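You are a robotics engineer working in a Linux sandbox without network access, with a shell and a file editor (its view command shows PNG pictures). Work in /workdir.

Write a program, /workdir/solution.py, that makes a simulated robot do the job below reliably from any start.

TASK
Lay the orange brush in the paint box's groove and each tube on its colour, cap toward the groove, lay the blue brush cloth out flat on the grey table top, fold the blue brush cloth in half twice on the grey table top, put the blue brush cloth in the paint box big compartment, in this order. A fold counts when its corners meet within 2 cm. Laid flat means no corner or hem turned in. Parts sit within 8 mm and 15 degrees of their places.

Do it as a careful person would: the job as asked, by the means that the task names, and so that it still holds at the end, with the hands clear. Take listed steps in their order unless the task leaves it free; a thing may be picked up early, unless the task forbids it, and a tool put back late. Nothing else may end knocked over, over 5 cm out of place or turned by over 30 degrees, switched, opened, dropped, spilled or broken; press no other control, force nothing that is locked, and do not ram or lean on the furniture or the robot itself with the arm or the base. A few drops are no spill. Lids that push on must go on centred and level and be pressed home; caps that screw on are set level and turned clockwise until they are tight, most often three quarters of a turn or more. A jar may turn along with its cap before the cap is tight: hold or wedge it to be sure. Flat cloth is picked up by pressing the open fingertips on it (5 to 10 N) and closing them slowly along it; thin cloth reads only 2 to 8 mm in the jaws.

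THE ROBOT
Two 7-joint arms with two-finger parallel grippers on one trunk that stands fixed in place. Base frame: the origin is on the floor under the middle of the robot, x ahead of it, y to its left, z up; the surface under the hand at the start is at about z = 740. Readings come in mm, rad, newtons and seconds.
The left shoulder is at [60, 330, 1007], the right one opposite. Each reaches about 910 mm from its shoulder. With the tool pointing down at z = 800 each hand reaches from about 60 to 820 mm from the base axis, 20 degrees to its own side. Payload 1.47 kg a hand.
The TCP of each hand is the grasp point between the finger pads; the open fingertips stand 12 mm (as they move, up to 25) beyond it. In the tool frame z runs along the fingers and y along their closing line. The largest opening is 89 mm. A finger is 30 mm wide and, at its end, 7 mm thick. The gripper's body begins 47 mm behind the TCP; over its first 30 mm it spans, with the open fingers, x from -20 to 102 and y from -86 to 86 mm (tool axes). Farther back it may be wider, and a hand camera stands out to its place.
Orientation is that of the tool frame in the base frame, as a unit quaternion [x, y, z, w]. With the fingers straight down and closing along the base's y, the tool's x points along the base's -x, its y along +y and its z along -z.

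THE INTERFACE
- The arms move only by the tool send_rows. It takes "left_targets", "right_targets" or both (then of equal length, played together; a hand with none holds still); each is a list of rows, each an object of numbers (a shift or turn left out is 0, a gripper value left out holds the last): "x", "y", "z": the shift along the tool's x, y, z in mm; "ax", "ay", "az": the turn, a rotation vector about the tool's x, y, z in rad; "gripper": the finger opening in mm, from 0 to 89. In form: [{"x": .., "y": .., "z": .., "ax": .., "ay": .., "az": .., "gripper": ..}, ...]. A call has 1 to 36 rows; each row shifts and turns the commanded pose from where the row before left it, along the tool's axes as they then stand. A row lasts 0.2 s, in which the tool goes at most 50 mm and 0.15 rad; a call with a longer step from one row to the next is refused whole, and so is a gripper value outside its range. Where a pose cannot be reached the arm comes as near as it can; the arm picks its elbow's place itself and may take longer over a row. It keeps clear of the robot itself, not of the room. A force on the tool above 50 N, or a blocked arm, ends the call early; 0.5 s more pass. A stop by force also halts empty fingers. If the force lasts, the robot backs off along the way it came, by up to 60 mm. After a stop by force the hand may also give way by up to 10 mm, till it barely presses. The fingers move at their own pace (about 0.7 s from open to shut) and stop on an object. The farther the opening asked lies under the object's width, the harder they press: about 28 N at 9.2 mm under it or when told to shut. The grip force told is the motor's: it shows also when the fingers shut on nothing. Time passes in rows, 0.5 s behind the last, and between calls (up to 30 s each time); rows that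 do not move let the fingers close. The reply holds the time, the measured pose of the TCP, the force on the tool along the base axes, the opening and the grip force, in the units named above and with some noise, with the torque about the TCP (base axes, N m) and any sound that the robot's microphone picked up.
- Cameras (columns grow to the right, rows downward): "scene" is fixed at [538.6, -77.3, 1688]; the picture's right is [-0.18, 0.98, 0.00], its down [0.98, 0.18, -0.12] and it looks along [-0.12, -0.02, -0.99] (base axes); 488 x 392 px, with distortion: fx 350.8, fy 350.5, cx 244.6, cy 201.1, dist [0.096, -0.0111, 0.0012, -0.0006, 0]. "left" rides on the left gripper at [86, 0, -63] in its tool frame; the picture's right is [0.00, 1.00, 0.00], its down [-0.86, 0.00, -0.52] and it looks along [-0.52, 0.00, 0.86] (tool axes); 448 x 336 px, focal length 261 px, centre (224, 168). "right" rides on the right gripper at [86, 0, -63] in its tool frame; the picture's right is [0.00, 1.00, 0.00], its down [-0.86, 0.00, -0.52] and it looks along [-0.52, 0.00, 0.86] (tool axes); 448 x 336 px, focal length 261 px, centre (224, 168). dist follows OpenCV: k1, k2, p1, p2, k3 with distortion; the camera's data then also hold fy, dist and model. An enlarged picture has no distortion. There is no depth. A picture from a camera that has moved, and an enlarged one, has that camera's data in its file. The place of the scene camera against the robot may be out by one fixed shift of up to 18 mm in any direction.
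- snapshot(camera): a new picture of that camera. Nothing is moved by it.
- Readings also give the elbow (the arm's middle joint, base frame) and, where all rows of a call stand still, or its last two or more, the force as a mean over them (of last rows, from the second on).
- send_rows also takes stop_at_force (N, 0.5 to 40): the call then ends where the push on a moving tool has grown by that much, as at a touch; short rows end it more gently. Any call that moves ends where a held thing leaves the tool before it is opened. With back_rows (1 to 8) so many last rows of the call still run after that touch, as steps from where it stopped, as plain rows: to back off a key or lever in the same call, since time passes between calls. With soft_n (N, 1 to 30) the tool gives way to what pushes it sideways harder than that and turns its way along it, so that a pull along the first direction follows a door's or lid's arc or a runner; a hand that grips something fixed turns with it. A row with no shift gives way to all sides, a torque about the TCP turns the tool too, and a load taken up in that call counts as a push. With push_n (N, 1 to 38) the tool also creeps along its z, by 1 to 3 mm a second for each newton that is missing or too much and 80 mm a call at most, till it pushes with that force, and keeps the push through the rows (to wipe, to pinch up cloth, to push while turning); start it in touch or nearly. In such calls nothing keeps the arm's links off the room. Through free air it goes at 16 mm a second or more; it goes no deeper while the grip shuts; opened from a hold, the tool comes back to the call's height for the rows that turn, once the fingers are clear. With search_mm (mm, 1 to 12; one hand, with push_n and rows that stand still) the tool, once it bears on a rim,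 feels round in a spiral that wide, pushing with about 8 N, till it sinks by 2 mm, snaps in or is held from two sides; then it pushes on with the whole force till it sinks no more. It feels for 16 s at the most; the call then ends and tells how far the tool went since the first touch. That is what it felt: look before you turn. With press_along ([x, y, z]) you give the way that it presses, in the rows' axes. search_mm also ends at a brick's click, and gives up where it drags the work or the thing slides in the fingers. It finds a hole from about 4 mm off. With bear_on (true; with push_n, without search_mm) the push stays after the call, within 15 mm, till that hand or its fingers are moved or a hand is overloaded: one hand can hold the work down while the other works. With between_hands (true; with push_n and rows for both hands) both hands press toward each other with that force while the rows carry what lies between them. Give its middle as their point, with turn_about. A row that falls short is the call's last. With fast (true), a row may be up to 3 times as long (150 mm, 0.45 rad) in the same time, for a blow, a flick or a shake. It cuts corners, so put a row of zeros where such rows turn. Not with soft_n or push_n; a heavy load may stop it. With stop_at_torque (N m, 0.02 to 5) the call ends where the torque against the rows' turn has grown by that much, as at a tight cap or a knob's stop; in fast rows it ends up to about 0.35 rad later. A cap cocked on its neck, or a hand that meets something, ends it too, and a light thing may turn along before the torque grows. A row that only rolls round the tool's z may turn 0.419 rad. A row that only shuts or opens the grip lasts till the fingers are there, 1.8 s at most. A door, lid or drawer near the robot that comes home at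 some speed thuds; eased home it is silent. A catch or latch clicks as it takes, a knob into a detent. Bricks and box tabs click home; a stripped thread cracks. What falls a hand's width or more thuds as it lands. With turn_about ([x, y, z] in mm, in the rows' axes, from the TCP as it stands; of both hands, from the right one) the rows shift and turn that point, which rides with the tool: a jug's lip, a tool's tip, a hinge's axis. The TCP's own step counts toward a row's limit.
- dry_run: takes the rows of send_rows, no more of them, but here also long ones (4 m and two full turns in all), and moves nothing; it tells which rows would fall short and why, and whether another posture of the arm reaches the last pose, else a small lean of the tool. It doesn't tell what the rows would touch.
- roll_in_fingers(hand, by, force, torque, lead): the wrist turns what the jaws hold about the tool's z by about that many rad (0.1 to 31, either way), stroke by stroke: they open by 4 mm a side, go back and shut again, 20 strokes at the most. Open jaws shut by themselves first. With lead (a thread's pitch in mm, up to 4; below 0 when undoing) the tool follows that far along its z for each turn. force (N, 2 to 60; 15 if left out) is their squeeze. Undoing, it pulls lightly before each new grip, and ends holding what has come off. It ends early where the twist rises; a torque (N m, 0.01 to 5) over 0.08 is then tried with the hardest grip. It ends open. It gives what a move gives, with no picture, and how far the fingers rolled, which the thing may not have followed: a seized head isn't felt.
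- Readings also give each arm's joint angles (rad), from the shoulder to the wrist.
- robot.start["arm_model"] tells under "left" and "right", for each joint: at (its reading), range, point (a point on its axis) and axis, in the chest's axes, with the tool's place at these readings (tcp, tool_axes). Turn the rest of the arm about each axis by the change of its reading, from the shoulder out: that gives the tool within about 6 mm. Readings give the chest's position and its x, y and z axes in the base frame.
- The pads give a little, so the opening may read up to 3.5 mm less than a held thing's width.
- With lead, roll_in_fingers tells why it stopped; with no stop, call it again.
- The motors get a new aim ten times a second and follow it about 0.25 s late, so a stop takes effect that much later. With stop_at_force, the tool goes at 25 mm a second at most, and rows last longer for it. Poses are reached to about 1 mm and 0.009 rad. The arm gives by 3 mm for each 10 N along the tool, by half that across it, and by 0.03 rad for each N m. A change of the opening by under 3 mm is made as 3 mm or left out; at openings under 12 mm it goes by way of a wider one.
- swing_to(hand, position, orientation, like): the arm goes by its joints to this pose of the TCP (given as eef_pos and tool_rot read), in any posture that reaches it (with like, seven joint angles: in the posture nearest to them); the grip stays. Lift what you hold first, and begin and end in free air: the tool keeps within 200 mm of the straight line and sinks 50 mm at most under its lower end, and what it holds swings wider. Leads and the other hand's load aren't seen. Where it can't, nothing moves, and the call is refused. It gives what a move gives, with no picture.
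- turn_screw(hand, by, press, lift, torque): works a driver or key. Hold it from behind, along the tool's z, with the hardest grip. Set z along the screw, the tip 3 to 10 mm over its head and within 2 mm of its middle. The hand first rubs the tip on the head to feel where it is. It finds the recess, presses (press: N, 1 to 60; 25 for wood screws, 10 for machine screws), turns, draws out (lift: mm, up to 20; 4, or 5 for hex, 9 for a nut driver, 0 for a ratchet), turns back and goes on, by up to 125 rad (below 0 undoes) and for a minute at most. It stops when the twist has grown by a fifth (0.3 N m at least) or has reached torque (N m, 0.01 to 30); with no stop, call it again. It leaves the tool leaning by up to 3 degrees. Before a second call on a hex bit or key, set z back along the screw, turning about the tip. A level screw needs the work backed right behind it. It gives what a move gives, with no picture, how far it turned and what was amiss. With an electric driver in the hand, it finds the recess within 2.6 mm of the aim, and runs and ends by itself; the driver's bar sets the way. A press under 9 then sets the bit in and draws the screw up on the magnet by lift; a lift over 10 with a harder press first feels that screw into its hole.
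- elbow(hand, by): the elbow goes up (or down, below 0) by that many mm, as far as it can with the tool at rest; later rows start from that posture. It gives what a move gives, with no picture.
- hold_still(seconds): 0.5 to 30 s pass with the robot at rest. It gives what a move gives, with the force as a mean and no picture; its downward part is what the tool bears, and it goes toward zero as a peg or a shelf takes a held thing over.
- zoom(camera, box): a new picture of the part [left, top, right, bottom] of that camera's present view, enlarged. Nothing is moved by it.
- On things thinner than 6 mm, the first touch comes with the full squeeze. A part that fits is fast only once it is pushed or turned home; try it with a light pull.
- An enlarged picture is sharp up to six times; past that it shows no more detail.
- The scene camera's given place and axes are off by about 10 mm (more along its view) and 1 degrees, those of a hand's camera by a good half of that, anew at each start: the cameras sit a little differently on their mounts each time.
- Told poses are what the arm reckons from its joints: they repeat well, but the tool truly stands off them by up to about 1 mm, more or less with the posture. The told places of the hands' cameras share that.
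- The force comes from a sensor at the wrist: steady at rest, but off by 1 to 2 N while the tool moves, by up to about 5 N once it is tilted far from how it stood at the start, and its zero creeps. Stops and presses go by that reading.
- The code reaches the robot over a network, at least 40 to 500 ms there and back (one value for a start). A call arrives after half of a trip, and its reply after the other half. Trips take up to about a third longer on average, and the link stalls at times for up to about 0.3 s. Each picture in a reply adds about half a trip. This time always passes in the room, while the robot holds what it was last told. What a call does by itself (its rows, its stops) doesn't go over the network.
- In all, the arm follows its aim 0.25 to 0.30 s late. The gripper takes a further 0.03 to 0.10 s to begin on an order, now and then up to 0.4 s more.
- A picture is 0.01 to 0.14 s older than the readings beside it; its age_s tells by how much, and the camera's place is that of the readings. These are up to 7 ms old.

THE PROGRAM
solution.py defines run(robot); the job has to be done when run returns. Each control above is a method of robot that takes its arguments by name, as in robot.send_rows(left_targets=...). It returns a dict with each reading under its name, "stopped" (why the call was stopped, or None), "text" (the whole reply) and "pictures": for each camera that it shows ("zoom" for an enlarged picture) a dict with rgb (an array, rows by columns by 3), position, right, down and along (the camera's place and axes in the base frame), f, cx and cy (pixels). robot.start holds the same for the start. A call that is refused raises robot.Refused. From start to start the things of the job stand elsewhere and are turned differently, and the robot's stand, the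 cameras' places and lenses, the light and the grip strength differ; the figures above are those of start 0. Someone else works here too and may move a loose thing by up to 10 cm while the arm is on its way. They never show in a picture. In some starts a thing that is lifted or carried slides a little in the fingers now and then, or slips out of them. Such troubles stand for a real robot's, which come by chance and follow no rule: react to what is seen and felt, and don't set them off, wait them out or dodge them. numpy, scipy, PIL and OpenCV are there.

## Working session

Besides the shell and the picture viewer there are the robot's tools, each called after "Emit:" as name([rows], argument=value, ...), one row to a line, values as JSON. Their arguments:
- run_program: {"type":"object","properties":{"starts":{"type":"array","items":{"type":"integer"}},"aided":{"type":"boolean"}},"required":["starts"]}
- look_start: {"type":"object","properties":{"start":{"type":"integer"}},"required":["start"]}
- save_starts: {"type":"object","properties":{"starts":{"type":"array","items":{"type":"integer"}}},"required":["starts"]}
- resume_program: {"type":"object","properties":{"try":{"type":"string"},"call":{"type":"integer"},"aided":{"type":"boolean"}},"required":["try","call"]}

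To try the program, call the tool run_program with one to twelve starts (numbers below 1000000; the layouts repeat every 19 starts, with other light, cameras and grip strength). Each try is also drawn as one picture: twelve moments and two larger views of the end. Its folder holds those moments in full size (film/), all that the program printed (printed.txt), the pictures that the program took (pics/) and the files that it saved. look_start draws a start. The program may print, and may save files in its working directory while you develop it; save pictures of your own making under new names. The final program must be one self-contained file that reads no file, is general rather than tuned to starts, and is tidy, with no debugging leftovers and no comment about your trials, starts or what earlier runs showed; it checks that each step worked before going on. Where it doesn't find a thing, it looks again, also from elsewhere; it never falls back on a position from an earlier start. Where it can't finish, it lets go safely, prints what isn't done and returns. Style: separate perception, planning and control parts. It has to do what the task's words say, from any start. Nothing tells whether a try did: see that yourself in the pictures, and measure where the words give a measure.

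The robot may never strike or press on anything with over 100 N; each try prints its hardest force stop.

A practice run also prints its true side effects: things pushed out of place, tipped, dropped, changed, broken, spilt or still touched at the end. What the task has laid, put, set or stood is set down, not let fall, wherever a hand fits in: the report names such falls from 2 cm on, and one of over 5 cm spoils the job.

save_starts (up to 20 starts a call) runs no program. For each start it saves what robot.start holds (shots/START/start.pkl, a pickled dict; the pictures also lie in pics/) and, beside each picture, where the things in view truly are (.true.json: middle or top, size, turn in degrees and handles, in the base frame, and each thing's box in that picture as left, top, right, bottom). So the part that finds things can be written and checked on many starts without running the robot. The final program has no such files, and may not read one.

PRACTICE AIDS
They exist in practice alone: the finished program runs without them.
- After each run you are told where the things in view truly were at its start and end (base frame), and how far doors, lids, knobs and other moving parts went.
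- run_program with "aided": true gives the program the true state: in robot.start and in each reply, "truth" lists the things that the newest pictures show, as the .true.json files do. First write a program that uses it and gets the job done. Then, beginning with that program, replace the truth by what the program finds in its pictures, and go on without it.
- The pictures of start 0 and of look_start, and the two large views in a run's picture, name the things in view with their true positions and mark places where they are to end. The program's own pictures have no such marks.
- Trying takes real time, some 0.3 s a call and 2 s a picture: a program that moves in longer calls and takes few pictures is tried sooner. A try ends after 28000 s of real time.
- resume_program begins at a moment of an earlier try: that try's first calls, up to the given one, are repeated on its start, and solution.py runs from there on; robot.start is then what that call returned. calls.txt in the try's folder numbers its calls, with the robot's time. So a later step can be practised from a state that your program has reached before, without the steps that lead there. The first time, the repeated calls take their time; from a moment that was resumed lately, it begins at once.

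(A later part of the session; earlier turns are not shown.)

```bash
cd /workdir && cat src/g_control.py src/h_job.py
```

```text
# ======================================================================================================================
# Control
# ======================================================================================================================

class Unfinished(Exception):
    """A step cannot be done."""


class Arms:
    """Drives the two hands by poses in the base frame."""

    def __init__(self, robot):
        self.robot = robot
        self.reading = robot.start
        self.aims = {hand: self.pose(hand) for hand in HANDS}

    def pose(self, hand):
        axes = Rotation.from_quat(self.reading[f"{hand}_tool_rot"]).as_matrix()
        p = np.array(self.reading[f"{hand}_eef_pos"], float)
        lean = unit(axes[:2, 2]) * math.acos(min(1.0, -axes[2, 2]))
        yaw = angle_of((lean_matrix(lean).T @ axes)[:, 1]) - PI / 2
        wrist = wrist_middle(hand, p) + SIDE[hand] * self.reading[f"{hand}_joint angles"][6]
        return Pose(p, wrist + wrap(yaw - wrist), lean)

    def opening(self, hand):
        return self.reading[f"{hand}_opening"]

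    @staticmethod
    def rows(poses):
        """The steps from each pose to the next, in the tool's axes."""
        rows = []
        for a, b in zip(poses, poses[1:]):
            step = np.r_[a.axes.T @ (b.p - a.p), Rotation.from_matrix(a.axes.T @ b.axes).as_rotvec()]
            rows.append(dict(zip(("x", "y", "z", "ax", "ay", "az"), step.tolist())))
            if b.opening is not None:
                rows[-1]["gripper"] = float(b.opening)
        return rows

    def play(self, paths, **options):
        """Plays a row for each step of each hand's path. True if nothing stopped them."""
        rows = {hand: self.rows(path) for hand, path in paths.items()}
        count = max(len(r) for r in rows.values())
        size = math.ceil(count / math.ceil(count / 36))
        for first in range(0, count, size):
            self.reading = self.robot.send_rows(**{f"{hand}_targets": r[first:first + size] for hand, r in rows.items()}, **options)
            if self.reading["stopped"]:
                break
        for hand, path in paths.items():
            pose, end = self.pose(hand), path[-1]
            there = not self.reading["stopped"] and not options and distance(pose.p, end.p) < 2.5 and abs(pose.axes - end.axes).max() < 0.02
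            self.aims[hand] = end.raised(0.0) if there else pose
        return not self.reading["stopped"]

    def move(self, ways, step=45.0, **options):
        """Takes the hands through their poses together, by at most step mm a row."""
        paths = {hand: [self.aims[hand]] for hand in ways}
        for stage in zip(*ways.values()):
            legs = [(paths[hand], paths[hand][-1], pose) for hand, pose in zip(ways, stage)]
            count = max(max(distance(a.p, b.p) / step, (abs(b.yaw - a.yaw) + distance(a.lean, b.lean)) / 0.14) for _, a, b in legs)
            count = max(1, math.ceil(count - 1e-6))
            for path, a, b in legs:
                path += [a.toward(b, (k + 1) / count) for k in range(count)]
        return self.play(paths, **options)

    def go(self, hand, *poses, step=45.0, **options):
        return self.move({hand: poses}, step, **options)

    def grip(self, hands, openings, **options):
        return self.play({hand: [self.aims[hand]] + [self.aims[hand].raised(0.0, o) for o in openings] for hand in hands}, **options)

    def is_at(self, hand, goal, mm):
        pose = self.pose(hand)
        return distance(pose.p, goal.p) < mm and abs(pose.axes - goal.axes).max() < 0.015 * mm

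    def is_wound(self, hand):
        """Whether the shoulder has turned so far that it may run into its end."""
        return abs(self.reading[f"{hand}_joint angles"][0]) > 2.2

    def unwind(self, hand, goal):
        """Changes the arm's posture high over the table, and comes down to the goal."""
        here = self.aims[hand]
        self.go(hand, air_pose(hand, here.p[:2], max(here.p[2], TRAVEL_Z), here.yaw))
        above = air_pose(hand, goal.p[:2], TRAVEL_Z, goal.yaw) if goal.p[2] < TRAVEL_Z else goal
        try:
            self.reading = self.robot.swing_to(hand=hand, position=above.p.tolist(), like=easy_posture(hand, above),
                                               orientation=Rotation.from_matrix(above.axes).as_quat().tolist())
        except self.robot.Refused:
            pass
        self.aims[hand] = self.pose(hand)
        self.go(hand, goal)

    def travel(self, goals):
        """Takes the hands to their goals above all that lies on the table. True if they got there."""
        ways = {hand: [self.aims[hand], goal.at_height(max(goal.p[2], HOVER_Z), goal.opening), goal] for hand, goal in goals.items()}
        for hand, (here, *_) in ways.items():
            ways[hand][0] = air_pose(hand, here.p[:2], HOVER_Z, here.yaw) if here.p[2] < HOVER_Z - 10 else here
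        self.move(ways)
        if not all(self.is_at(hand, goal, 2.5) for hand, goal in goals.items()):
            self.move({hand: [goal] for hand, goal in goals.items()})
        for hand, goal in goals.items():
            if self.is_wound(hand) or not self.is_at(hand, goal, 6):
                self.unwind(hand, goal)
        return all(self.is_at(hand, goal, 6) for hand, goal in goals.items())

    def hover(self, goals):
        """Takes the hands to where their work begins, after an idle one has made way."""
        self.rest(*(hand for hand in HANDS if hand not in goals))
        if not self.travel(goals):
            self.rest(*goals)
            if not self.travel(goals):
                raise Unfinished("the hands cannot get there")

    def rest(self, *hands):
        goals = {hand: rest_pose(hand, self.aims[hand].yaw) for hand in hands}
        goals = {hand: goal for hand, goal in goals.items() if distance(goal.p, self.aims[hand].p) > 10}
        if goals:
            self.travel(goals)

    def clear(self):
        """Sets down what a hand still holds, and takes both hands away."""
        for hand in HANDS:
            if self.reading[f"{hand}_finger_force"] > 5 and self.opening(hand) > 1.2:
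                self.go(hand, self.aims[hand].at_height(TABLE_Z + 30), step=5, stop_at_force=4)
                self.let_go(hand, min(self.opening(hand) + 12, OPEN))
        self.rest(*HANDS)

    # ---- The brush and the tubes ----

    def take(self, hand, plan, aside=0.0):
        """From above a part: down round it, grip and lift. True if it is in the fingers."""
        pose = Pose(plan.take.p + aside * plan.take.axes[:, 1], plan.take.yaw, plan.take.lean)
        self.go(hand, pose.raised(45, plan.opening), pose.at_height(max(pose.p[2] + 16, RIM_Z + 30)), step=20)
        if not self.go(hand, pose, step=4, stop_at_force=4) and self.pose(hand).p[2] > pose.p[2] + 1.5:
            self.go(hand, pose.raised(45), step=20)
            return False
        self.grip([hand], [plan.width, plan.width - 9.5, plan.width - 9.5])
        if not self.holds(hand, plan):
            self.let_go(hand, plan.opening)
            return False
        return self.go(hand, pose.at_height(plan.carry_z), step=12) and self.holds(hand, plan)

    def holds(self, hand, plan):
        return plan.width - 6.5 < self.opening(hand) < plan.width + 9

    def lay(self, hand, plan):
        """Carries the part low, so that it cannot fall far, and sets it down."""
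        if self.go(hand, plan.lay.at_height(plan.carry_z), step=30) and self.holds(hand, plan):
            self.go(hand, plan.lay, step=5, stop_at_force=5)
        self.let_go(hand, max(self.opening(hand), plan.width) + 4.5)

    def let_go(self, hand, opening):
        self.grip([hand], [opening, opening])
        self.go(hand, self.aims[hand].raised(45), step=15)

    def slide(self, tracks, yaws, step, top=TABLE_Z, force=5):
        """From above the tracks' starts: presses the shut fingers on what lies there and draws it along them."""
        def touching(hand, xy, dz):
            return tip_pose(hand, xy, top + dz, yaws[hand], 0.0, opening=0.0)

        self.move({hand: [touching(hand, track[0], 35)] for hand, track in tracks.items()}, 25)
        self.move({hand: [touching(hand, track[0], 4)] for hand, track in tracks.items()}, 12)
        self.grip(tracks, [0] * 4, push_n=force)
        dz = {hand: self.aims[hand].p[2] - touching(hand, track[0], 0).p[2] for hand, track in tracks.items()}
        self.move({hand: [touching(hand, xy, dz[hand]) for xy in track[1:]] for hand, track in tracks.items()}, step, push_n=force)
        self.move({hand: [air_pose(hand, self.aims[hand].p[:2], HOVER_Z, yaws[hand])] for hand in tracks}, 30)

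    # ---- The cloth ----

    def pinch(self, pinches, force):
        """From above the hems: presses on them, shuts slowly and lifts a little. True if every hand has its cloth."""
        self.move({hand: [pinch.pose(pinch.opening, 35)] for hand, pinch in pinches.items()}, 25)
        self.move({hand: [pinch.pose(pinch.opening, 4)] for hand, pinch in pinches.items()}, 12)
        self.grip(pinches, [None] * 5, push_n=force)
        self.play({hand: pinch.closing() for hand, pinch in pinches.items()}, push_n=force)
        self.move({hand: [self.aims[hand].raised(15)] for hand in pinches}, 8)
        if all(pinch.has_cloth(self.opening(hand)) for hand, pinch in pinches.items()):
            return True
        self.move({hand: [pinch.pose(6, 8).at_height(self.aims[hand].p[2] - 8)] for hand, pinch in pinches.items()}, 8)
        self.move({hand: [pinch.pose(opening, up) for opening, up in ((20, 6), (35, 6), (pinch.opening, 8), (pinch.opening, 60))]
                   for hand, pinch in pinches.items()}, 12)
        return False

    def fold(self, folds):
        self.move({hand: fold.arc for hand, fold in folds.items()}, 16)
        self.move({hand: fold.out for hand, fold in folds.items()}, 12)

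    def drag(self, hand, way):
        self.go(hand, *way, step=14)
        self.grip([hand], [10, 20, 30, 40])
        self.go(hand, self.aims[hand].at_height(HOVER_Z), step=20)


# ======================================================================================================================
# The job
# ======================================================================================================================

WORK_AREA = ((560.0, 0.0), 450.0)


class Job:
    def __init__(self, robot):
        self.arms = Arms(robot)
        self.eyes = Eyes(robot)
        self.box = None
        self.slots = None
        self.parts = {}
        self.cloth = None

    # ---- Looking ----

    def look_down(self, hand, xy, height):
        self.arms.rest(*(other for other in HANDS if other != hand))
        self.arms.travel({hand: camera_pose(hand, np.clip(xy, (380, -550), (680, 550)), height)})
        return self.eyes.look(hand)

    def look_round(self):
        self.arms.rest(*HANDS)
        return self.eyes.look("scene")

    def search_box(self):
        """A rough place of the box, from the scene camera or else from a hand over one place after another."""
        view = self.look_round()
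        box = find_box(view, *WORK_AREA, turns(4))
        if box:
            self.eyes.balanced(view, box)
        for hand, y in (("left", 150), ("left", 350), ("right", -50), ("right", -250)):
            box = box or find_box(self.look_down(hand, (400, y), 520), (450, y), 220, turns(4))
        if not box:
            raise Unfinished("the paint box is not to be seen")
        return box

    def approach_box(self, hand, guess):
        """A view of the box from straight above and its rough place in that view, or None."""
        for offset, height in (((-40, 0), 430), ((-25, 20), 400), ((-55, -25), 480)):
            view = self.look_down(hand, guess.to_base(offset), height)
            box = find_box(view, guess.xy, 140, turns(2, guess.yaw, 0.3))
            if box and distance(box.xy, guess.xy) < 50:
                return self.eyes.balanced(view, box), box
            guess = box or guess
        return None

    def survey(self):
        """Finds the box, reads its labels, and learns from it how the hands' cameras sit on their mounts."""
        for _ in range(3):
            guess, views, guesses, slots = self.search_box(), [], [], None
            for hand in HANDS[::-1]:
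                found = self.approach_box(hand, guess)
                if not found:
                    break
                view, guess = found
                slots = slots or read_labels(view, guess)
                views.append(view)
                for pose in calibration_poses(hand, guess):
                    self.arms.travel({hand: pose})
                    views.append(self.eyes.look(hand))
                guesses += [guess] * (len(views) - len(guesses))
            if found and slots:
                box, mounts, misfit = calibrate(views, guesses, slots)
                if misfit < 1.6:
                    self.box, self.slots = box, slots
                    self.eyes.mounts.update(mounts)
                    return
        raise Unfinished("the paint box is not plain to see")

    def see_box(self, offset=(-25, 0), height=410):
        """Follows the box, wherever it may have been moved, and gives a view of it from straight above."""
        for attempt in range(4):
            view = self.look_down("left", self.box.to_base(offset), height + 25 * attempt)
            box = fit_box(view, self.box)
            if not box:
                rough = find_box(view, self.box.xy, 140, turns(2, self.box.yaw, 0.6))
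                box = rough and fit_box(view, rough)
                self.box = box or rough or (self.search_box() if attempt else self.box)
            if box and distance(view.position[:2], box.to_base(offset)) < 60:
                self.box = box
                return view
        raise Unfinished("the paint box is not plain to see")

    def see_layout(self, on_top=None):
        """The box and the parts; one that is missing is looked for from two more places."""
        known, self.parts = self.parts, {}
        for offset, height in (((-25, 0), 410), ((20, 30), 460), ((-60, -30), 370)):
            view = self.see_box(offset, height)
            for name in COLOURS + (BRUSH,):
                others = [place for other, place in self.parts.items() if BRUSH not in (name, other)]
                place = self.parts.get(name) or (name in known and track_part(view, name, known[name]))
                place = place or find_part(view, name, self.box.xy, 230, others)
                if place:
                    self.parts[name] = place
            if len(self.parts) == len(PATTERNS):
                break
        return Layout(self.box, self.parts, on_top)

    def see_cloth(self, hand, xy):
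        """Finds the cloth from straight above: first at xy, then where some of it shows."""
        for attempt in range(3):
            view = self.look_down(hand, xy, 520 + 30 * attempt)
            cloth = find_cloth(view, xy, 400)
            if cloth and (cloth.whole or attempt):
                self.cloth = cloth
                return cloth
            cloth = cloth or find_cloth(self.look_round(), WORK_AREA[0], 700)
            xy = cloth.centre if cloth else xy + (0, -200)
        raise Unfinished("the cloth is not to be seen")

    def reach_cloth(self, hand, plan):
        """Brings the hands over the cloth by plan(cloth) -> (work, poses), and plans anew if it has been moved meanwhile."""
        for attempt in range(4):
            cloth = self.cloth
            work, poses = plan(cloth)
            self.arms.hover(poses)
            if attempt and self.cloth_kept_still or all(cloth.still_there(self.eyes.look(hand)) for hand in poses):
                return work
            self.cloth_kept_still = abs(self.see_cloth(hand, cloth.centre).centre - cloth.centre).max() < 8
        raise Unfinished("the cloth does not keep still")

    # ---- The brush and the tubes ----

    def uncover(self):
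        """Slides the cloth off the box, where it hides the brush."""
        self.see_cloth("left", self.box.to_base((200, -20)))
        for _ in range(3):
            if not covers_box(self.cloth, self.box):
                return
            self.slide_cloth("left", lambda cloth: tracks_off_box(cloth, self.box), {"left": PI, "right": 0.4 - PI}, 12)
            self.see_cloth("left", (680, 60))
        if covers_box(self.cloth, self.box):
            raise Unfinished("the cloth stays on the box")

    def goals(self):
        return {name: part_goal(name, place, self.box, self.slots) for name, place in self.parts.items()}

    def misplaced(self, mm, rad):
        """The parts that are not seen at their places: the brush first, then the tubes from the walls inward."""
        goals = self.goals()
        order = [BRUSH] + sorted(COLOURS, key=lambda colour: -abs(SLOT_V[self.slots[colour]]))
        return [name for name in order if name not in goals or not sits_at(name, self.parts[name], goals[name], mm, rad)]

    def stow_part(self, name, layout, attempt):
        """One try at bringing a part to its place. False if there is no way to it now."""
        place, goal = self.parts[name], self.goals()[name]
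        if layout.is_covered(name) or not layout.is_free(name, goal):
            return False
        nudge = plan_nudge(name, place, goal)
        if nudge:
            yaw = wrist_yaw("left", place.xy, wrist_middle("left", place.xy) + wrap(goal.yaw - wrist_middle("left", place.xy), PI))
            self.arms.hover({"left": air_pose("left", nudge[0][0], HOVER_Z, yaw, 0)})
            self.arms.slide({"left": nudge[0]}, {"left": yaw}, 3, nudge[1], 3)
            return True
        plan = plan_transfer("left", name, layout, goal)
        if not plan:
            return False
        self.arms.hover({"left": plan.take.at_height(HOVER_Z + 5, OPEN)})
        finer = confirm_part(self.eyes.look("left"), name, place)
        if finer:
            layout.parts[name] = finer
            plan = plan_transfer("left", name, layout, goal) or plan
        if (finer or attempt % 2) and self.arms.take("left", plan, (0.0, 1.5, -1.5)[attempt % 3]):
            self.arms.lay("left", plan)
            self.parts[name] = goal
        return True

    def stow_parts(self):
        attempts, last = Counter(), None
        while True:
            layout = self.see_layout(last)
            todo = [name for name in self.misplaced(5.5, 0.17) if name in self.parts and attempts[name] < 6]
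            last = next((name for name in todo if self.stow_part(name, layout, attempts[name])), None)
            if not last:
                break
            attempts[last] += 1
        self.check_parts()

    def check_parts(self):
        wrong = self.misplaced(8.0, math.radians(15))
        if wrong:
            raise Unfinished("not at its place: " + ", ".join(wrong))

    # ---- The cloth ----

    def slide_cloth(self, looking_hand, plan_tracks, yaws, step):
        def plan(cloth):
            tracks = plan_tracks(cloth)
            return tracks, {hand: air_pose(hand, tracks[hand][0], HOVER_Z, yaws[hand], OPEN) for hand in HANDS}

        self.arms.slide(self.reach_cloth(looking_hand, plan), yaws, step)

    def lay_flat(self):
        goal = folding_place(self.box)
        self.see_cloth("left", self.cloth.centre)
        self.slide_cloth("left", lambda cloth: tracks_to_spread(cloth, goal), {"left": 1.5 * PI - 0.5, "right": -0.5 * PI}, 20)
        if not is_flat(self.see_cloth("right", goal + (180, 0))):
            print("NOTE not flat")

    def take_hems(self, plan_work):
        """Pinches the cloth by plan_work(cloth) -> {hand: work with a pinch}, harder at each new try."""
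        def plan(cloth):
            work = plan_work(cloth)
            return work, {hand: w.pinch.pose(w.pinch.opening).at_height(HOVER_Z, OPEN) for hand, w in work.items()}

        for force in (7, 9, 10):
            work = self.reach_cloth("right", plan)
            if self.arms.pinch({hand: w.pinch for hand, w in work.items()}, force):
                return work
            self.see_cloth("right", self.cloth.centre)
        raise Unfinished("the fingers get no hold of the cloth")

    def fold(self, plan_folds):
        self.arms.fold(self.take_hems(plan_folds))
        self.see_cloth("right", self.cloth.corners[:2].mean(0) + (90, 0))

    def fold_twice(self):
        self.fold(first_fold)
        self.fold(second_fold)

    def put_in_box(self):
        (hand, carry), = self.take_hems(lambda cloth: carry_to_box(cloth, self.box)).items()
        self.arms.drag(hand, carry.way)
        self.see_cloth("left", self.box.to_base((COMPARTMENT_U, 0)))
        self.see_layout()
        self.check_parts()


def run(robot):
    job = Job(robot)
    steps = [("finding the paint box", job.survey),
             ("drawing the cloth off the box", job.uncover),
             ("laying the brush and the tubes in their places", job.stow_parts),
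             ("laying the cloth flat", job.lay_flat),
             ("folding the cloth twice", job.fold_twice),
             ("putting the cloth in the big compartment", job.put_in_box)]
    try:
        while steps:
            steps[0][1]()
            steps.pop(0)
        print("Done.")
    except (Unfinished, robot.Refused) as trouble:
        print(f"Stopped: {trouble}. Not done: {'; '.join(name for name, _ in steps)}.")
    job.arms.clear()
```

```bash
cd /workdir && cat dev/xlib.py dev/xm.py dev/x8.py dev/build.sh dev/mk.py dev/r.sh dev/l.sh
```

```text
def T(job):
    job.eyes.look('scene'); t = _true('blue brush cloth')
    if t is None:
        for h in HANDS:
            job.eyes.look(h); t = t or _true('blue brush cloth')
    return np.array(t['own_corners'])
def quad(C):
    c = Cloth.__new__(Cloth); C = np.array(C, float)[:, :2]; o = np.argsort(C[:, 0]); n = o[:2][np.argsort(-C[o[:2], 1])]; f = o[2:][np.argsort(C[o[2:], 1])]
    c.idx = np.r_[n, f]; c.corners = C[c.idx]; c.centre = c.corners.mean(0); c.corners = c.corners + 1.5 * np.sign(c.corners - c.centre); return c
def quick_flat(job, dx=0):
    A = job.arms; C = T(job); y0 = _true('grey table top')['top'][1] + 450; job.box = Place((438, y0), 0)
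    def slide(tracks, yaws, step):
        A.hover({h: air_pose(h, tracks[h][0], HOVER_Z, yaws[h], 0) for h in HANDS}); A.slide(tracks, yaws, step)
    slide(tracks_off_box(quad(C), job.box), {"left": PI, "right": 0.4 - PI}, 12)
    slide(tracks_to_spread(quad(T(job)), folding_place(job.box) + (dx, 0)), {"left": 1.5 * PI - 0.5, "right": -0.5 * PI}, 20)
    c = quad(T(job)); job.idx = c.idx; return c
def do_fold(job, folds, force=7):
    A = job.arms; pinches = {h: f.pinch for h, f in folds.items()}
    A.hover({h: p.pose(p.opening).at_height(HOVER_Z, p.opening) for h, p in pinches.items()})
    A.pinch(pinches, force); A.fold(folds)
def half(job):
    D = T(job)[job.idx]; f = lambda a, b: ','.join(str(int(x)) for x in (D[a] - D[b]).round()); print('RES L', f(3, 0), 'R', f(2, 1))
    L, R = D[0, :2], D[1, :2]; w = left_of(unit(R - L)) * 181; return quad([L, R, R + w, L + w])
class TPinch(Pinch):
    drop = 0.0; still = 1.0; rows = 9; wmin = 24
    def pose(self, opening, dz=0.0):
        span = self.opening + (max(opening, 6.0) - self.opening) * self.still
        xy = self.held - self.inward * (span / 2 - 3.0)
        lean = self.inward * math.asin(self.drop / (max(opening, self.wmin) + 7))
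        return tip_pose(self.hand, xy, TABLE_Z + 1 + self.layers + dz, self.yaw, self.opening, lean, opening=opening)
    def closing(self):
        poses = [self.pose(opening) for opening in np.r_[np.linspace(self.opening, 0, self.rows), 0, 0]]
        return [pose.at_height(poses[0].p[2], pose.opening) for pose in poses]
def trial(job, p, force):
    A = job.arms; h = p.hand
    A.hover({h: p.pose(p.opening).at_height(HOVER_Z, p.opening)})
    A.go(h, p.pose(p.opening, 35), step=25); A.go(h, p.pose(p.opening, 4), step=12); A.grip([h], [None] * 5, push_n=force); L = A.reading
    lever = 1000 * np.cross([0, 0, 1], at(p.inward, 0)) @ L[h + '_ft_torque'] / -L[h + '_wrist_force'][2]
    A.play({h: p.closing()}, push_n=force); o0 = A.opening(h); top = A.aims[h]
    A.go(h, top.raised(35), step=8); A.grip([h], [None] * 3); o = A.opening(h); job.eyes.look(h)
    A.go(h, top.raised(6), step=8); A.go(h, *[p.pose(g, up) for g, up in ((20, 6), (35, 6), (p.opening, 8), (p.opening, 60))], step=12)
    return f'{o0:.1f}>{o:.1f}({lever:.0f})'
class Ridge:
    """Both fingers on the cloth, shutting evenly."""
    def __init__(self, hand, xy, across, opening, layers, near_yaw, rows=9, lean=(0, 0)):
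        self.hand, self.held, self.inward, self.opening, self.layers, self.rows = hand, np.array(xy), across, opening, layers, rows
        self.yaw = near_yaw + wrap(angle_of(across) - PI / 2 - near_yaw, PI); self.lean = np.array(lean, float)
    def pose(self, opening, dz=0.0):
        return tip_pose(self.hand, self.held, TABLE_Z + 1 + 2 * self.layers + dz, self.yaw, self.opening, self.lean, opening=opening)
    def closing(self):
        return [self.pose(o) for o in np.r_[np.linspace(self.opening, 0, self.rows), 0, 0]]
    def has_cloth(self, o):
        print('PINCH', self.hand, self.layers, o); return True
def hang_and_lay(job, ridges, way, hang, shift, force=7, lean=0.4, drag=1.5, look=False, clear=25, out=None):
    A = job.arms
    A.hover({h: p.pose(p.opening).at_height(HOVER_Z, p.opening) for h, p in ridges.items()})
    A.pinch(ridges, force)
    def P(p, on, up, l=0.0, opening=None):
        return tip_pose(p.hand, p.held + shift + way * on, TABLE_Z + up, p.yaw, opening or 6, p.lean - way * lean * l, opening)
    run = hang * drag
    A.move({h: [tip_pose(h, p.held, TABLE_Z + 0.6 * hang, p.yaw, 6, p.lean), P(p, -run - 30, hang + clear)] for h, p in ridges.items()}, 16)
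    if look:
        D = T(job)[job.idx]; print('HANG', D.round().astype(int).tolist(), [A.opening(h) for h in ridges])
    A.move({h: [P(p, -run, hang), P(p, -0.45 * run, 0.45 * hang, 0.5), P(p, -18, 14, 1), P(p, 0, 8, 1)] for h, p in ridges.items()}, 14)
    out = out or ((3, 0, 14, 1), (10, 1, 30, 1), (22, 6, 45, 0.8), (40, 25, 45, 0.4), (40, 100, 45, 0))
    A.move({h: [P(p, on, 8 + up, l, o) for on, up, o, l in out] for h, p in ridges.items()}, 12)
def diffs(job, tag, pairs):
    D = np.array(_true('blue brush cloth')['own_corners'])[job.idx]; f = lambda a, b: ','.join(str(int(x)) for x in (D[a] - D[b]).round())
    print('RES', tag, *[f(a, b) for a, b in pairs], f'max {max(distance(a, b) for a in D for b in D):.0f}' if len(pairs) > 2 else '', 'len', job.cloth.lengths.round().astype(int).tolist())
    return D
def overview(job, xy):
    return job.see_cloth('right', np.array(xy))
def mid(c, a, b): return c.corners[[a, b]].mean(0)
def flat(job):
    job.survey(); job.uncover(); job.lay_flat(); job.idx = quad(_true('blue brush cloth')['own_corners']).idx
def mid_fold1(job, inset, opening, force=7, spine_x=315, **k):
    c = job.cloth; way = -unit(c.side(NEAR_RIGHT) - c.side(FAR_LEFT))
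    L, R = mid(c, NEAR_LEFT, FAR_LEFT), mid(c, NEAR_RIGHT, FAR_RIGHT); v = unit(R - L)
    ridges = {'left': Ridge('left', L + v * inset, way, opening, 1, 1.5 * PI), 'right': Ridge('right', R - v * inset, way, opening, 1, -1.5 * PI)}
    hang_and_lay(job, ridges, way, 163, np.array([spine_x - c.centre[0], 0]), force, **k)
    overview(job, (spine_x + 80, c.centre[1])); diffs(job, f'f1 {inset, opening, force}', ((3, 0), (2, 1)))
def mid_fold2(job, inset, opening, force=7, apart=0.0, **k):
    c = job.cloth; way = -unit(c.side(NEAR_LEFT) - c.side(FAR_RIGHT))
    N, F = mid(c, NEAR_LEFT, NEAR_RIGHT), mid(c, FAR_LEFT, FAR_RIGHT); u = unit(F - N)
    ridges = {'left': Ridge('left', F - u * inset, way, opening, 2, PI, lean=-u * apart), 'right': Ridge('right', N + u * inset, way, opening, 2, -2 * PI, lean=u * apart)}
    for h, r in ridges.items(): r.yaw = wrist_yaw(h, r.held, r.yaw)
    hang_and_lay(job, ridges, way, 133, np.array([25, 80]), force, **k)
    overview(job, c.centre + (25, 20)); diffs(job, f'f2 {inset, opening, force, apart}', ((0, 3), (1, 3), (2, 3)))
def carry(job, kind, depth, opening, force, **k):
    c = job.cloth; way = -unit(c.side(NEAR_LEFT) - c.side(FAR_RIGHT)); N, F = c.corners[NEAR_LEFT], c.corners[FAR_LEFT]; u = unit(F - N); way = left_of(u)
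    if kind == 'one': ridges = {'right': Ridge('right', (N + F) / 2 - way * depth, way, opening, 4, -PI)}
    if kind == 'along': ridges = {'right': Ridge('right', (N + F) / 2 - way * depth, u, opening, 4, -PI / 2)}
    if kind == 'two':
        ridges = {'left': Ridge('left', F - u * 20 - way * depth, way, opening, 4, PI), 'right': Ridge('right', N + u * 20 - way * depth, way, opening, 4, -2 * PI)}
        for h, r in ridges.items(): r.yaw = wrist_yaw(h, r.held, r.yaw)
    hang_and_lay(job, ridges, way, 151 - depth - 10, np.array([0, 0]), force, **k)
    overview(job, c.centre); diffs(job, f'c {kind, depth, opening, force}', ((0, 3), (1, 3), (2, 3)))
def resume(robot):
    job = setup(robot); v = job.eyes.look('right'); job.cloth = find_cloth(v, v.position[:2], 400); job.idx = np.arange(4); return job
def spread(job, tag):
    C = np.array(_true('blue brush cloth')['own_corners']); D = C[np.argsort(C[:, 2], kind='stable')]
    print('RES', tag, *[','.join(str(int(x)) for x in (p - C[0]).round()) for p in C[1:]], f'max {max(distance(a, b) for a in C for b in C):.0f}', 'len', job.cloth.lengths.round().astype(int).tolist())
def edge_carry(job, hem, inward, bite, gap, force, drop=2, up=55, run=120, lean=0.3, near_yaw=-PI):
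    A = job.arms; h = 'right'; c = job.cloth
    p = TPinch(h, hem, inward, bite, bite + gap, 4, near_yaw); p.drop = drop
    A.hover({h: p.pose(p.opening).at_height(HOVER_Z, p.opening)}); A.pinch({h: p}, force)
    def P(on, z, l=0.0, opening=None): return tip_pose(h, p.held - inward * on, TABLE_Z + z, p.yaw, opening or 10, inward * lean * l, opening)
    A.go(h, P(0, up * 0.5), P(run * 0.3, up), P(run * 0.6, up), step=12); job.eyes.look(h); print('PINCH right 4', A.opening(h))
    A.go(h, P(run - 10, 16, 1), P(run, 10, 1), step=12)
    A.go(h, *[P(run + on, 10 + z, l, o) for on, z, o, l in ((3, 0, 18, 1), (10, 1, 32, 1), (22, 6, 45, 0.8), (36, 25, 45, 0.4), (36, 100, 45, 0))], step=12)
    overview(job, c.centre - inward * run)
def spine_carry(job, bite, gap, force, **k):
    c = job.cloth; edge_carry(job, mid(c, NEAR_LEFT, FAR_LEFT), left_of(unit(c.side(FAR_LEFT))), bite, gap, force, **k); spread(job, f'spine {bite, gap, force, k}')
def hem_fold2(job, inset, bite, lean, force=9, drop=2, gap=11, extra=5, height=90, low=10, out=None):
    """inset: from the open (far) side"""
    A = job.arms; c = job.cloth; h = 'right'; inward = unit(c.side(NEAR_LEFT) - c.side(FAR_RIGHT))
    hem, goal = c.inside(FAR_LEFT, inset, 0), c.inside(FAR_RIGHT, 0, inset)
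    p = TPinch(h, hem, inward, bite, bite + gap, 2, -PI); p.drop = drop
    start, end = p.held, goal - inward * (bite + extra); k = bite / 44
    def pose(xy, up, span, l, opening=None): return tip_pose(h, xy, TABLE_Z + low + up, p.yaw, span, -inward * lean * l, opening)
    A.hover({h: p.pose(p.opening).at_height(HOVER_Z, p.opening)}); A.pinch({h: p}, force)
    arc = ((0.12, 0.42), (0.3, 0.85), (0.5, 1), (0.75, 0.65), (0.9, 0.25), (1, 0))
    A.go(h, *[pose(start + (end - start) * s, height * up, 6, s) for s, up in arc], step=14); job.eyes.look(h); print('PINCH right 2', A.opening(h))
    out = out or [(on * k, up, o * (k if o > 20 else 1), l) for on, up, o, l in ((3, 0, 14, 1), (12, 0.5, 30, 0.8), (22, 1, 45, 0.6), (40, 3, 45, 0.4), (57, 28, 45, 0.2), (40, 90, 45, 0))]
    A.go(h, *[pose(end + inward * on, up, o, l, o) for on, up, o, l in out], step=12)
    overview(job, c.centre + (0, -70)); diffs(job, f'f2 {inset, bite, lean}', ((0, 3), (1, 3), (2, 3)))
def one_fold2(job, inset, opening, force=9, **k):
    c = job.cloth; way = -unit(c.side(NEAR_LEFT) - c.side(FAR_RIGHT))
    N, F = mid(c, NEAR_LEFT, NEAR_RIGHT), mid(c, FAR_LEFT, FAR_RIGHT); u = unit(F - N)
    hang_and_lay(job, {'right': Ridge('right', F - u * inset, way, opening, 2, -PI)}, way, 140, np.array([0, 0]), force, **k)
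    overview(job, c.centre + (0, -70)); diffs(job, f'm2 {inset, opening, force, k}', ((0, 3), (1, 3), (2, 3)))
VAR = {0: (90, 52, 0.6), 1: (90, 52, 0.9), 2: (90, 60, 0.6), 3: (90, 60, 0.9), 4: (90, 68, 0.6), 5: (90, 68, 0.9),
       18: (75, 56, 0.6), 7: (75, 60, 0.3), 8: (75, 64, 0.75), 9: (85, 44, 1.2), 10: (95, 50, 1.1), 12: (80, 50, 1.5)}
def experiment(robot):
    st = STARTS[int(robot.start['left_eef_pos'][0] * 10)]; v = VAR[st]
    job = Job(robot); flat(job); mid_fold1(job, 24, 48, spine_x=340)
    if st in (9, 10, 12): one_fold2(job, v[0], v[1], drag=v[2], clear=35)
    else: hem_fold2(job, *v)
    spine_carry(job, 70, 12, 12, run=110, up=72)
#!/bin/bash
# build.sh [extra files]: solution.py = src + wrapper + extras ; build.sh final: src alone
cd /workdir
if [ "$1" = final ]; then cat src/*.py > solution.py; else cat src/*.py dev/wrap.py "$@" > solution.py; fi
python -c "import ast;ast.parse(open('/workdir/solution.py').read())" && wc -l solution.py
# mk.py rundir  (variant code on stdin): builds solution.py that resumes with that run's calibration
import sys,glob,pickle,re,subprocess,numpy as np
d=sys.argv[1]; D=pickle.load(open(sorted(glob.glob(f'runs/{d}/p*.pkl'))[-1],'rb'))
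lay=[l for l in open(f'runs/{d}/log.txt') if l.startswith(('LAYOUT','CAL'))][-1]
m=re.match(r'[A-Z]+ \[ *([\d.]+) +([\d.]+) *\] (\S+)',lay)
code=f'''
def setup(robot):
    job = Job(robot); job.box = Place(({m[1]}, {m[2]}), math.radians({m[3]})); job.slots = dict(black=0, blue=1, green=2, red=3, yellow=4, white=5)
    job.eyes.mounts.update({{k: np.array(v) for k, v in { {k:v.tolist() for k,v in D['mounts'].items()} }.items()}})
    job.eyes.balances.update({{k: np.array(v) for k, v in { {k:v.tolist() for k,v in D['balances'].items()} }.items()}})
    return job
'''
open('dev/xcur.py','w').write(code+''.join(open(f).read() for f in sys.argv[2:])+sys.stdin.read())
subprocess.run(['dev/build.sh','dev/xcur.py'],stdout=subprocess.DEVNULL)
#!/bin/bash
dev/s.sh $1 "${2:-RES|PINCH|CRASH|STOP|SHORT|Error}" ${3:-110} | tr '\n' ' ' | sed -E 's/== [0-9]+_start/\n/g; s/PINCH (left|right) [0-9] /o/g; s/RES//g; s/ +/ /g'; echo
#!/bin/bash
d=$(ls -dt /workdir/runs/* | head -1); echo ${d##*/}; grep -E "${1:-RES|PINCH|CRASH|Error|STOP|SHORT|NOTE}" $d/log.txt | sed -E "s/'//g; s/, /,/g; s/ +/ /g" | cut -c1-${2:-170}
```

```bash
cd /workdir && cat dev/wrap.py dev/starts.py dev/s.sh dev/rs.py dev/cv.py dev/rv.py; ls runs | tail -30; dev/r.sh 028 'RES|PINCH|CRASH|STOP|Error'
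```

```text
# ---------------- development wrapper ----------------
import pickle, sys, traceback, time
np.set_printoptions(precision=1, suppress=True, linewidth=220)
_log = open('log.txt', 'w')
def print(*a):
    _log.write(' '.join(map(str, a)) + '\n'); _log.flush()
def _stack():
    f = sys._getframe(2); names = []
    while f and len(names) < 6:
        if not f.f_code.co_name.startswith(('_', '<')): names.append(f.f_code.co_name)
        f = f.f_back
    return names
class Spy:
    def __init__(s, r): s.r = r; s.start = r.start; s.Refused = r.Refused; s.n = 0; s.truth = None; s.t = 0
    def __getattr__(s, name):
        def call(**kw):
            r = getattr(s.r, name)(**kw); s.n += 1; st = _stack(); s.t = r.get('time_s', s.t)
            if name in ('snapshot', 'zoom'):
                pic = r['pictures']['zoom' if name == 'zoom' else kw['camera']]; s.truth = r.get('truth')
                tag = '-'.join([n for n in st if n not in ('look', 'look_down', 'look_round', 'run', 'main', 'call')][:3])
                pickle.dump(dict(pic=pic, truth=s.truth, mounts=JOB[0].eyes.mounts, balances=JOB[0].eyes.balances), open(f"p{s.n:03d}_{kw['camera']}_{tag}.pkl", 'wb'))
                print(f'[{s.n}] PIC', kw['camera'], tag)
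            elif name == 'send_rows':
                hs = [h for h in HANDS if h + '_targets' in kw]
                print(f"[{s.n}] t={s.t} {'/'.join(st[1:4])}", *[f"{h[0]} {r[h+'_eef_pos']} F={r[h+'_wrist_force']} o={r[h+'_opening']} j={np.round(r[h+'_joint angles'][:3],1)}" for h in hs])
                if r['stopped']: print('   STOP', r['stopped'][:140])
                for l in r['text'].split('\n'):
                    if 'short' in l or 'sound' in l.lower(): print('   SHORT', l[:200])
            else: print(f'[{s.n}] SWING', name, kw.get('hand'), st[1:5], r[kw['hand'] + '_joint angles'], r['stopped'])
            return r
        return call
JOB = []; SPY = []
_init = Job.__init__
def _job_init(self, robot):
    _init(self, robot); JOB.append(self)
Job.__init__ = _job_init
def _true(name):
    for t in SPY[0].truth or []:
        if t['name'] == name: return t
_fc = find_cloth
def find_cloth(view, *a, **k):
    c = _fc(view, *a, **k); t = _true('blue brush cloth')
    if c is not None:
        print('CLOTH', c.corners.round().astype(int).tolist(), 'len', c.lengths, 'gaps', c.gaps, 'area', round(c.area / np.prod(CLOTH_SIDES), 3), c.whole)
    if t:
        C = np.array(t['own_corners'])
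        print('TRUE ', C.astype(int).tolist(), t['top_z'], t['lies_open'], {f'{i}{j}': (round(distance(C[i, :2], C[j, :2])), round(distance(C[i], C[j]))) for i in range(4) for j in range(i + 1, 4) if distance(C[i], C[j]) < 100})
    return c
_cal = calibrate
def calibrate(*a):
    r = _cal(*a); print('CAL', r[0].xy, round(math.degrees(r[0].yaw), 2), round(r[2], 2)); return r
_hc = Pinch.has_cloth
def _has(self, o): print('PINCH', self.hand, self.layers, o); return _hc(self, o)
Pinch.has_cloth = _has
_st = Cloth.still_there
def _still(self, v, *a, **k):
    r = _st(self, v, *a, **k)
    if not r: print('NOTE not still there', v.camera)
    return r
Cloth.still_there = _still
_cp = confirm_part
def confirm_part(v, n, p):
    r = _cp(v, n, p)
    if r is None: print('NOTE unconfirmed', n)
    return r
_sl = Job.see_layout
def _see_layout(self, *a, **k):
    L = _sl(self, *a, **k); out = []
    for n, p in self.parts.items():
        t = _true('orange brush' if n == BRUSH else n + ' small tube')
        out.append(f"{n}:{p.xy.round().astype(int).tolist()},{math.degrees(wrap(p.yaw)):.0f}" + (f" e{(p.xy - t['centre'][:2]).round().astype(int).tolist()}" if t else ''))
    print('LAYOUT', self.box.xy, f'{math.degrees(self.box.yaw):.1f}', ' '.join(out).replace(', ', ','))
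    return L
Job.see_layout = _see_layout
_run = run
def run(robot):
    spy = Spy(robot); SPY.append(spy)
    try: globals().get('experiment', _run)(spy)
    except Exception: print('CRASH', traceback.format_exc())
    print('END t', spy.t)
STARTS = {4222: 0, 4641: 1, 4092: 2, 3847: 3, 5315: 4, 3720: 5, 4392: 6, 4027: 7, 5012: 8, 4807: 9, 5561: 10, 2923: 11, 3705: 12, 3765: 13, 3990: 14, 4620: 15, 5082: 16, 3895: 17, 4193: 18}
#!/bin/bash
# s.sh run 'keep-regex' [width]
for d in $(ls -d runs/$1_start* | awk -F'start' '{print $2" "$0}' | sort -n | cut -d' ' -f2); do echo "== ${d#runs/}"; grep -E "$2" $d/log.txt | sed -E "s/'//g; s/, /,/g; s/ +/ /g; s/np.float64//g" | cut -c1-${3:-170}; done
import sys,glob,re,ast,math
import numpy as np
def runs(pre): return sorted(glob.glob(f'runs/{pre}_start*'),key=lambda d:int(d.split('start')[1]))
for d in runs(sys.argv[1]):
    L=open(d+'/log.txt').read().split('\n'); out=[]; tag=''; I=None; notes=[]
    for l in L:
        if ' PIC ' in l: tag=l.split()[-1]
        if l.startswith('CAL'): out.append('cal'+l.split()[-1])
        if l.startswith('PINCH'): out.append('o'+l.split()[-1])
        if l.startswith(('NOTE','Stopped','CRASH','   STOP')): notes.append(l.strip()[:60].replace('NOTE ','').replace('not still there','nst'))
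        if 'SWING' in l: notes.append('swing '+l.split()[3])
        if l.startswith('TRUE'):
            C=np.array(ast.literal_eval(l[5:l.index(']]')+2].strip()),float); op=l[l.index(']]')+2:].split()[1]
            if 'lay_flat' in tag and 'reach' not in tag:
                o=np.argsort(C[:,0]); I=np.r_[o[:2][np.argsort(-C[o[:2],1])],o[2:][np.argsort(C[o[2:],1])]]; flat=op; n=0
            elif I is not None and ('see_cloth-fold-' in tag or 'see_cloth-put_in_box' in tag):
                D=C[I]; f=lambda a,b:','.join(str(int(x)) for x in (D[a]-D[b]).round())
                if np.linalg.norm(D[0]-D[1])>150: out.append(f'flat{flat} | L {f(3,0)} R {f(2,1)} |')
                else: out.append(f'NL {f(0,1)} FL {f(3,1)} FR {f(2,1)} max {max(np.linalg.norm(a-b) for a in D for b in D):.0f} |')
    j=[abs(float(x)) for l in L for x in re.findall(r'j=\[ *(-?[\d.]+)',l)]
    print(d.split('start')[1],' '.join(out),f'j1 {max(j)}',f'short {sum("SHORT" in l for l in L)}',notes)
import sys,glob,pickle
exec(''.join(open(f).read() for f in sorted(glob.glob('src/[a-e]_*.py'))))
from PIL import Image
def loadv(f):
    D=pickle.load(open(f,'rb')); cam=f.split('/')[-1].split('_')[1]
    return View(cam,D['pic'],D['mounts'][cam],D['balances'][cam]),D['truth']
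def top(v,c,hx,hy,res=1.0,z=743,gain=True):
    xs=np.arange(c[0]+hx,c[0]-hx,-res); ys=np.arange(c[1]+hy,c[1]-hy,-res)
    P=at(grid(xs,ys),z).reshape(len(xs),len(ys),3); uv=v.project(P).astype(np.float32)
    im=cv2.remap(v.rgb,uv[...,0],uv[...,1],cv2.INTER_CUBIC)
    return np.ascontiguousarray(np.clip(im,0,255).astype(np.uint8)),lambda p:(int((c[1]+hy-p[1])/res),int((c[0]+hx-p[0])/res))
def sheet(ims,cols,out='v/a.png'):
    h=min(i.shape[0] for i in ims); w=min(i.shape[1] for i in ims); ims=[i[:h,:w] for i in ims]
    while len(ims)%cols: ims.append(ims[0]*0)
    Image.fromarray(np.vstack([np.hstack(ims[i:i+cols]) for i in range(0,len(ims),cols)])).save(out)
def runs(pre): return sorted(glob.glob(f'runs/{pre}_start*'),key=lambda d:int(d.split('start')[1]))
if __name__=='__main__':
    # cv.py run glob index cols hx hy res
    pre,g,k,cols,hx,hy,res=sys.argv[1:8]; ims=[]
    for d in runs(pre):
        fs=sorted(glob.glob(d+'/p*_'+g+'.pkl'))
        try: f=fs[int(k)]
        except IndexError: continue
        v,T=loadv(f); t=[x for x in T or [] if x['name']=='blue brush cloth']; c=find_cloth(v,v.position[:2],400)
        if c is None: continue
        im,px=top(v,c.centre,int(hx),int(hy),float(res))
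        for p in c.corners: cv2.circle(im,px(p),2,(255,0,255),-1)
        for i,p in enumerate(t[0]['own_corners'] if t else []): cv2.circle(im,px(p),2,[(255,0,0),(0,160,0),(255,255,0),(0,0,0)][i],-1)
        cv2.putText(im,d.split('start')[1],(3,12),0,0.45,(255,0,255)); ims.append(im)
    sheet(ims,int(cols))
# rv.py n : hand picture and last top view of the last n runs
import sys,os
exec(open('dev/cv.py').read().split("if __name__")[0])
ims=[]
for d in sorted(glob.glob('runs/*'),key=lambda d:d)[-int(sys.argv[1]):]:
    fs=sorted(glob.glob(d+'/p*.pkl')); g=[f for f in fs if 'see_cloth' not in f and 'resume' not in f and 'scene' not in f]
    if g: ims.append(cv2.resize(pickle.load(open(g[-1],'rb'))['pic']['rgb'][96:336,94:354],(260,240)))
    v,T=loadv(fs[-1]); t=[x for x in T or [] if x['name']=='blue brush cloth']; c=find_cloth(v,v.position[:2],400)
    im,px=top(v,c.centre,120,130,1.0)
    for i,p in enumerate(t[0]['own_corners'] if t else []): cv2.circle(im,px(p),2,[(255,0,0),(0,160,0),(255,255,0),(0,0,0)][i],-1)
    cv2.putText(im,d[5:8],(3,12),0,0.45,(255,0,255)); ims.append(im)
sheet(ims,min(len(ims),6))
023_start6
023_start7
023_start9
024_start1
025_start0
025_start1
025_start10
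025_start12
025_start18
025_start2
025_start3
025_start4
025_start5
025_start7
025_start8
025_start9
026_start12
027_start12
028_start0
028_start1
028_start10
028_start12
028_start18
028_start2
028_start3
028_start4
028_start5
028_start7
028_start8
028_start9

0 o2.8 o2.4 f1 (24,48,7) -4,-2,2 2,-2,2 len [300,180,303,176] o6.0 o5.6 f2 (90,52,0.6) 3,5,4 4,-4,-3 6,-6,-1 max 12 len [156,182,156,188] o6.8 o6.8 spine (70,12,12,{run: 110,up: 72}) -3,-26,-5 -1,-29,-3 -7,-19,-2 max 29 len [163,191,167,178] 
1 o2.6 o2.6 f1 (24,48,7) -2,-3,2 1,-2,2 len [303,183,304,175] o6.4 o5.1 f2 (90,52,0.9) 3,5,2 1,-4,-3 3,-6,-1 max 11 len [156,183,156,184] o10.9 o10.9 spine (70,12,12,{run: 110,up: 72}) -11,-33,-5 -10,-36,-3 -11,-23,-2 max 37 len [162,183,163,182] 
2 o2.5 o2.5 f1 (24,48,7) -3,-4,2 -1,-4,1 len [304,181,308,171] o11.2 o11.5 f2 (90,60,0.6) 0,7,7 11,-2,-3 9,-6,-2 max 18 len [162,181,157,185] o11.5 o11.5 spine (70,12,12,{run: 110,up: 72}) -6,-32,-3 -8,-33,-2 -19,-20,1 max 34 len [168,180,166,181] 
3 o2.7 o2.7 f1 (24,48,7) -3,-2,2 2,0,2 len [304,184,307,176] o6.5 o5.7 f2 (90,60,0.9) 2,6,1 8,-13,-4 10,-12,-2 max 21 len [167,184,153,187] o7.6 o7.6 spine (70,12,12,{run: 110,up: 72}) 4,-22,-7 6,-22,-5 -7,-13,-2 max 23 len [171,182,155,192] 
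4 o2.4 o2.4 f1 (24,48,7) -4,-3,2 1,-4,2 len [304,182,309,165] o3.6 o3.6 f2 (90,68,0.6) -2,37,5 -3,-9,-23 -1,-12,-21 max 55 len [155,191,165,180] o12.0 o12.0 spine (70,12,12,{run: 110,up: 72}) -6,-43,-13 -5,-47,-11 0,-33,-4 max 49 len [138,191,176,174] 
5 o2.3 o2.3 f1 (24,48,7) -5,-1,2 2,0,2 len [305,182,305,176] o4.0 o3.6 f2 (90,68,0.9) 7,41,1 3,2,-3 5,2,-1 max 42 len [152,185,168,181] o13.1 o13.1 spine (70,12,12,{run: 110,up: 72}) -4,-58,-6 -2,-57,-5 -2,-40,-3 max 58 len [159,179,173,175] 
7 o2.3 o2.3 f1 (24,48,7) -1,-6,2 -1,-2,1 len [304,178,309,175] o6.5 o6.5 f2 (75,60,0.3) 1,6,5 6,-7,-4 5,-10,-3 max 18 len [169,179,156,185] o6.5 o5.7 spine (70,12,12,{run: 110,up: 72}) -2,-24,-4 -6,-26,-2 -15,-15,0 max 27 len [169,181,164,181] 
8 o2.4 o2.4 f1 (24,48,7) -1,-4,2 2,-3,2 len [305,186,308,177] o5.5 o5.3 f2 (75,64,0.75) 5,25,8 9,3,-9 12,0,-7 max 30 len [161,186,157,181] o7.7 o7.3 spine (70,12,12,{run: 110,up: 72}) -2,-26,-17 3,-27,-15 -9,-30,-9 max 33 len [162,185,140,183] 
9 o2.5 o2.5 f1 (24,48,7) -2,-4,2 2,-3,2 len [305,186,309,175] o2.1 m2 (85,44,9,{drag: 1.2,clear: 35}) -61,124,0 12,-43,0 3,1,1 max 182 len [140,181,215,121] o7.6 o4.8 spine (70,12,12,{run: 110,up: 72}) -6,-131,0 26,-26,1 24,-30,0 max 131 len [133,177,250,120] 
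10 o3.0 o3.0 f1 (24,48,7) -5,-2,2 2,0,2 len [304,185,305,174] o1.9 m2 (95,50,9,{drag: 1.1,clear: 35}) -121,98,0 -33,-83,0 6,-8,2 max 201 len [174,164,251,134] o14.1 o12.6 spine (70,12,12,{run: 110,up: 72}) 111,-157,0 162,4,1 175,46,0 max 213 len [170,173,305,118] 
12 o2.6 o2.6 f1 (24,48,7) -2,-5,2 2,-5,2 len [303,182,308,167] o1.9 m2 (80,50,9,{drag: 1.5,clear: 35}) -105,97,0 5,-89,0 2,0,2 max 216 len [165,189,248,123] o4.8 o4.8 spine (70,12,12,{run: 110,up: 72}) 136,-77,0 129,44,2 126,44,0 max 156 len [195,183,248,118] 
18 o2.4 o2.4 f1 (24,48,7) -4,-2,2 3,-2,2 len [306,186,308,176] o6.4 o5.9 f2 (75,56,0.6) 4,9,4 -2,-5,-7 1,-7,-5 max 19 len [161,188,159,184] o11.7 o11.7 spine (70,12,12,{run: 110,up: 72}) -14,-34,-5 -11,-35,-3 -10,-22,0 max 37 len [163,187,167,185] 
```

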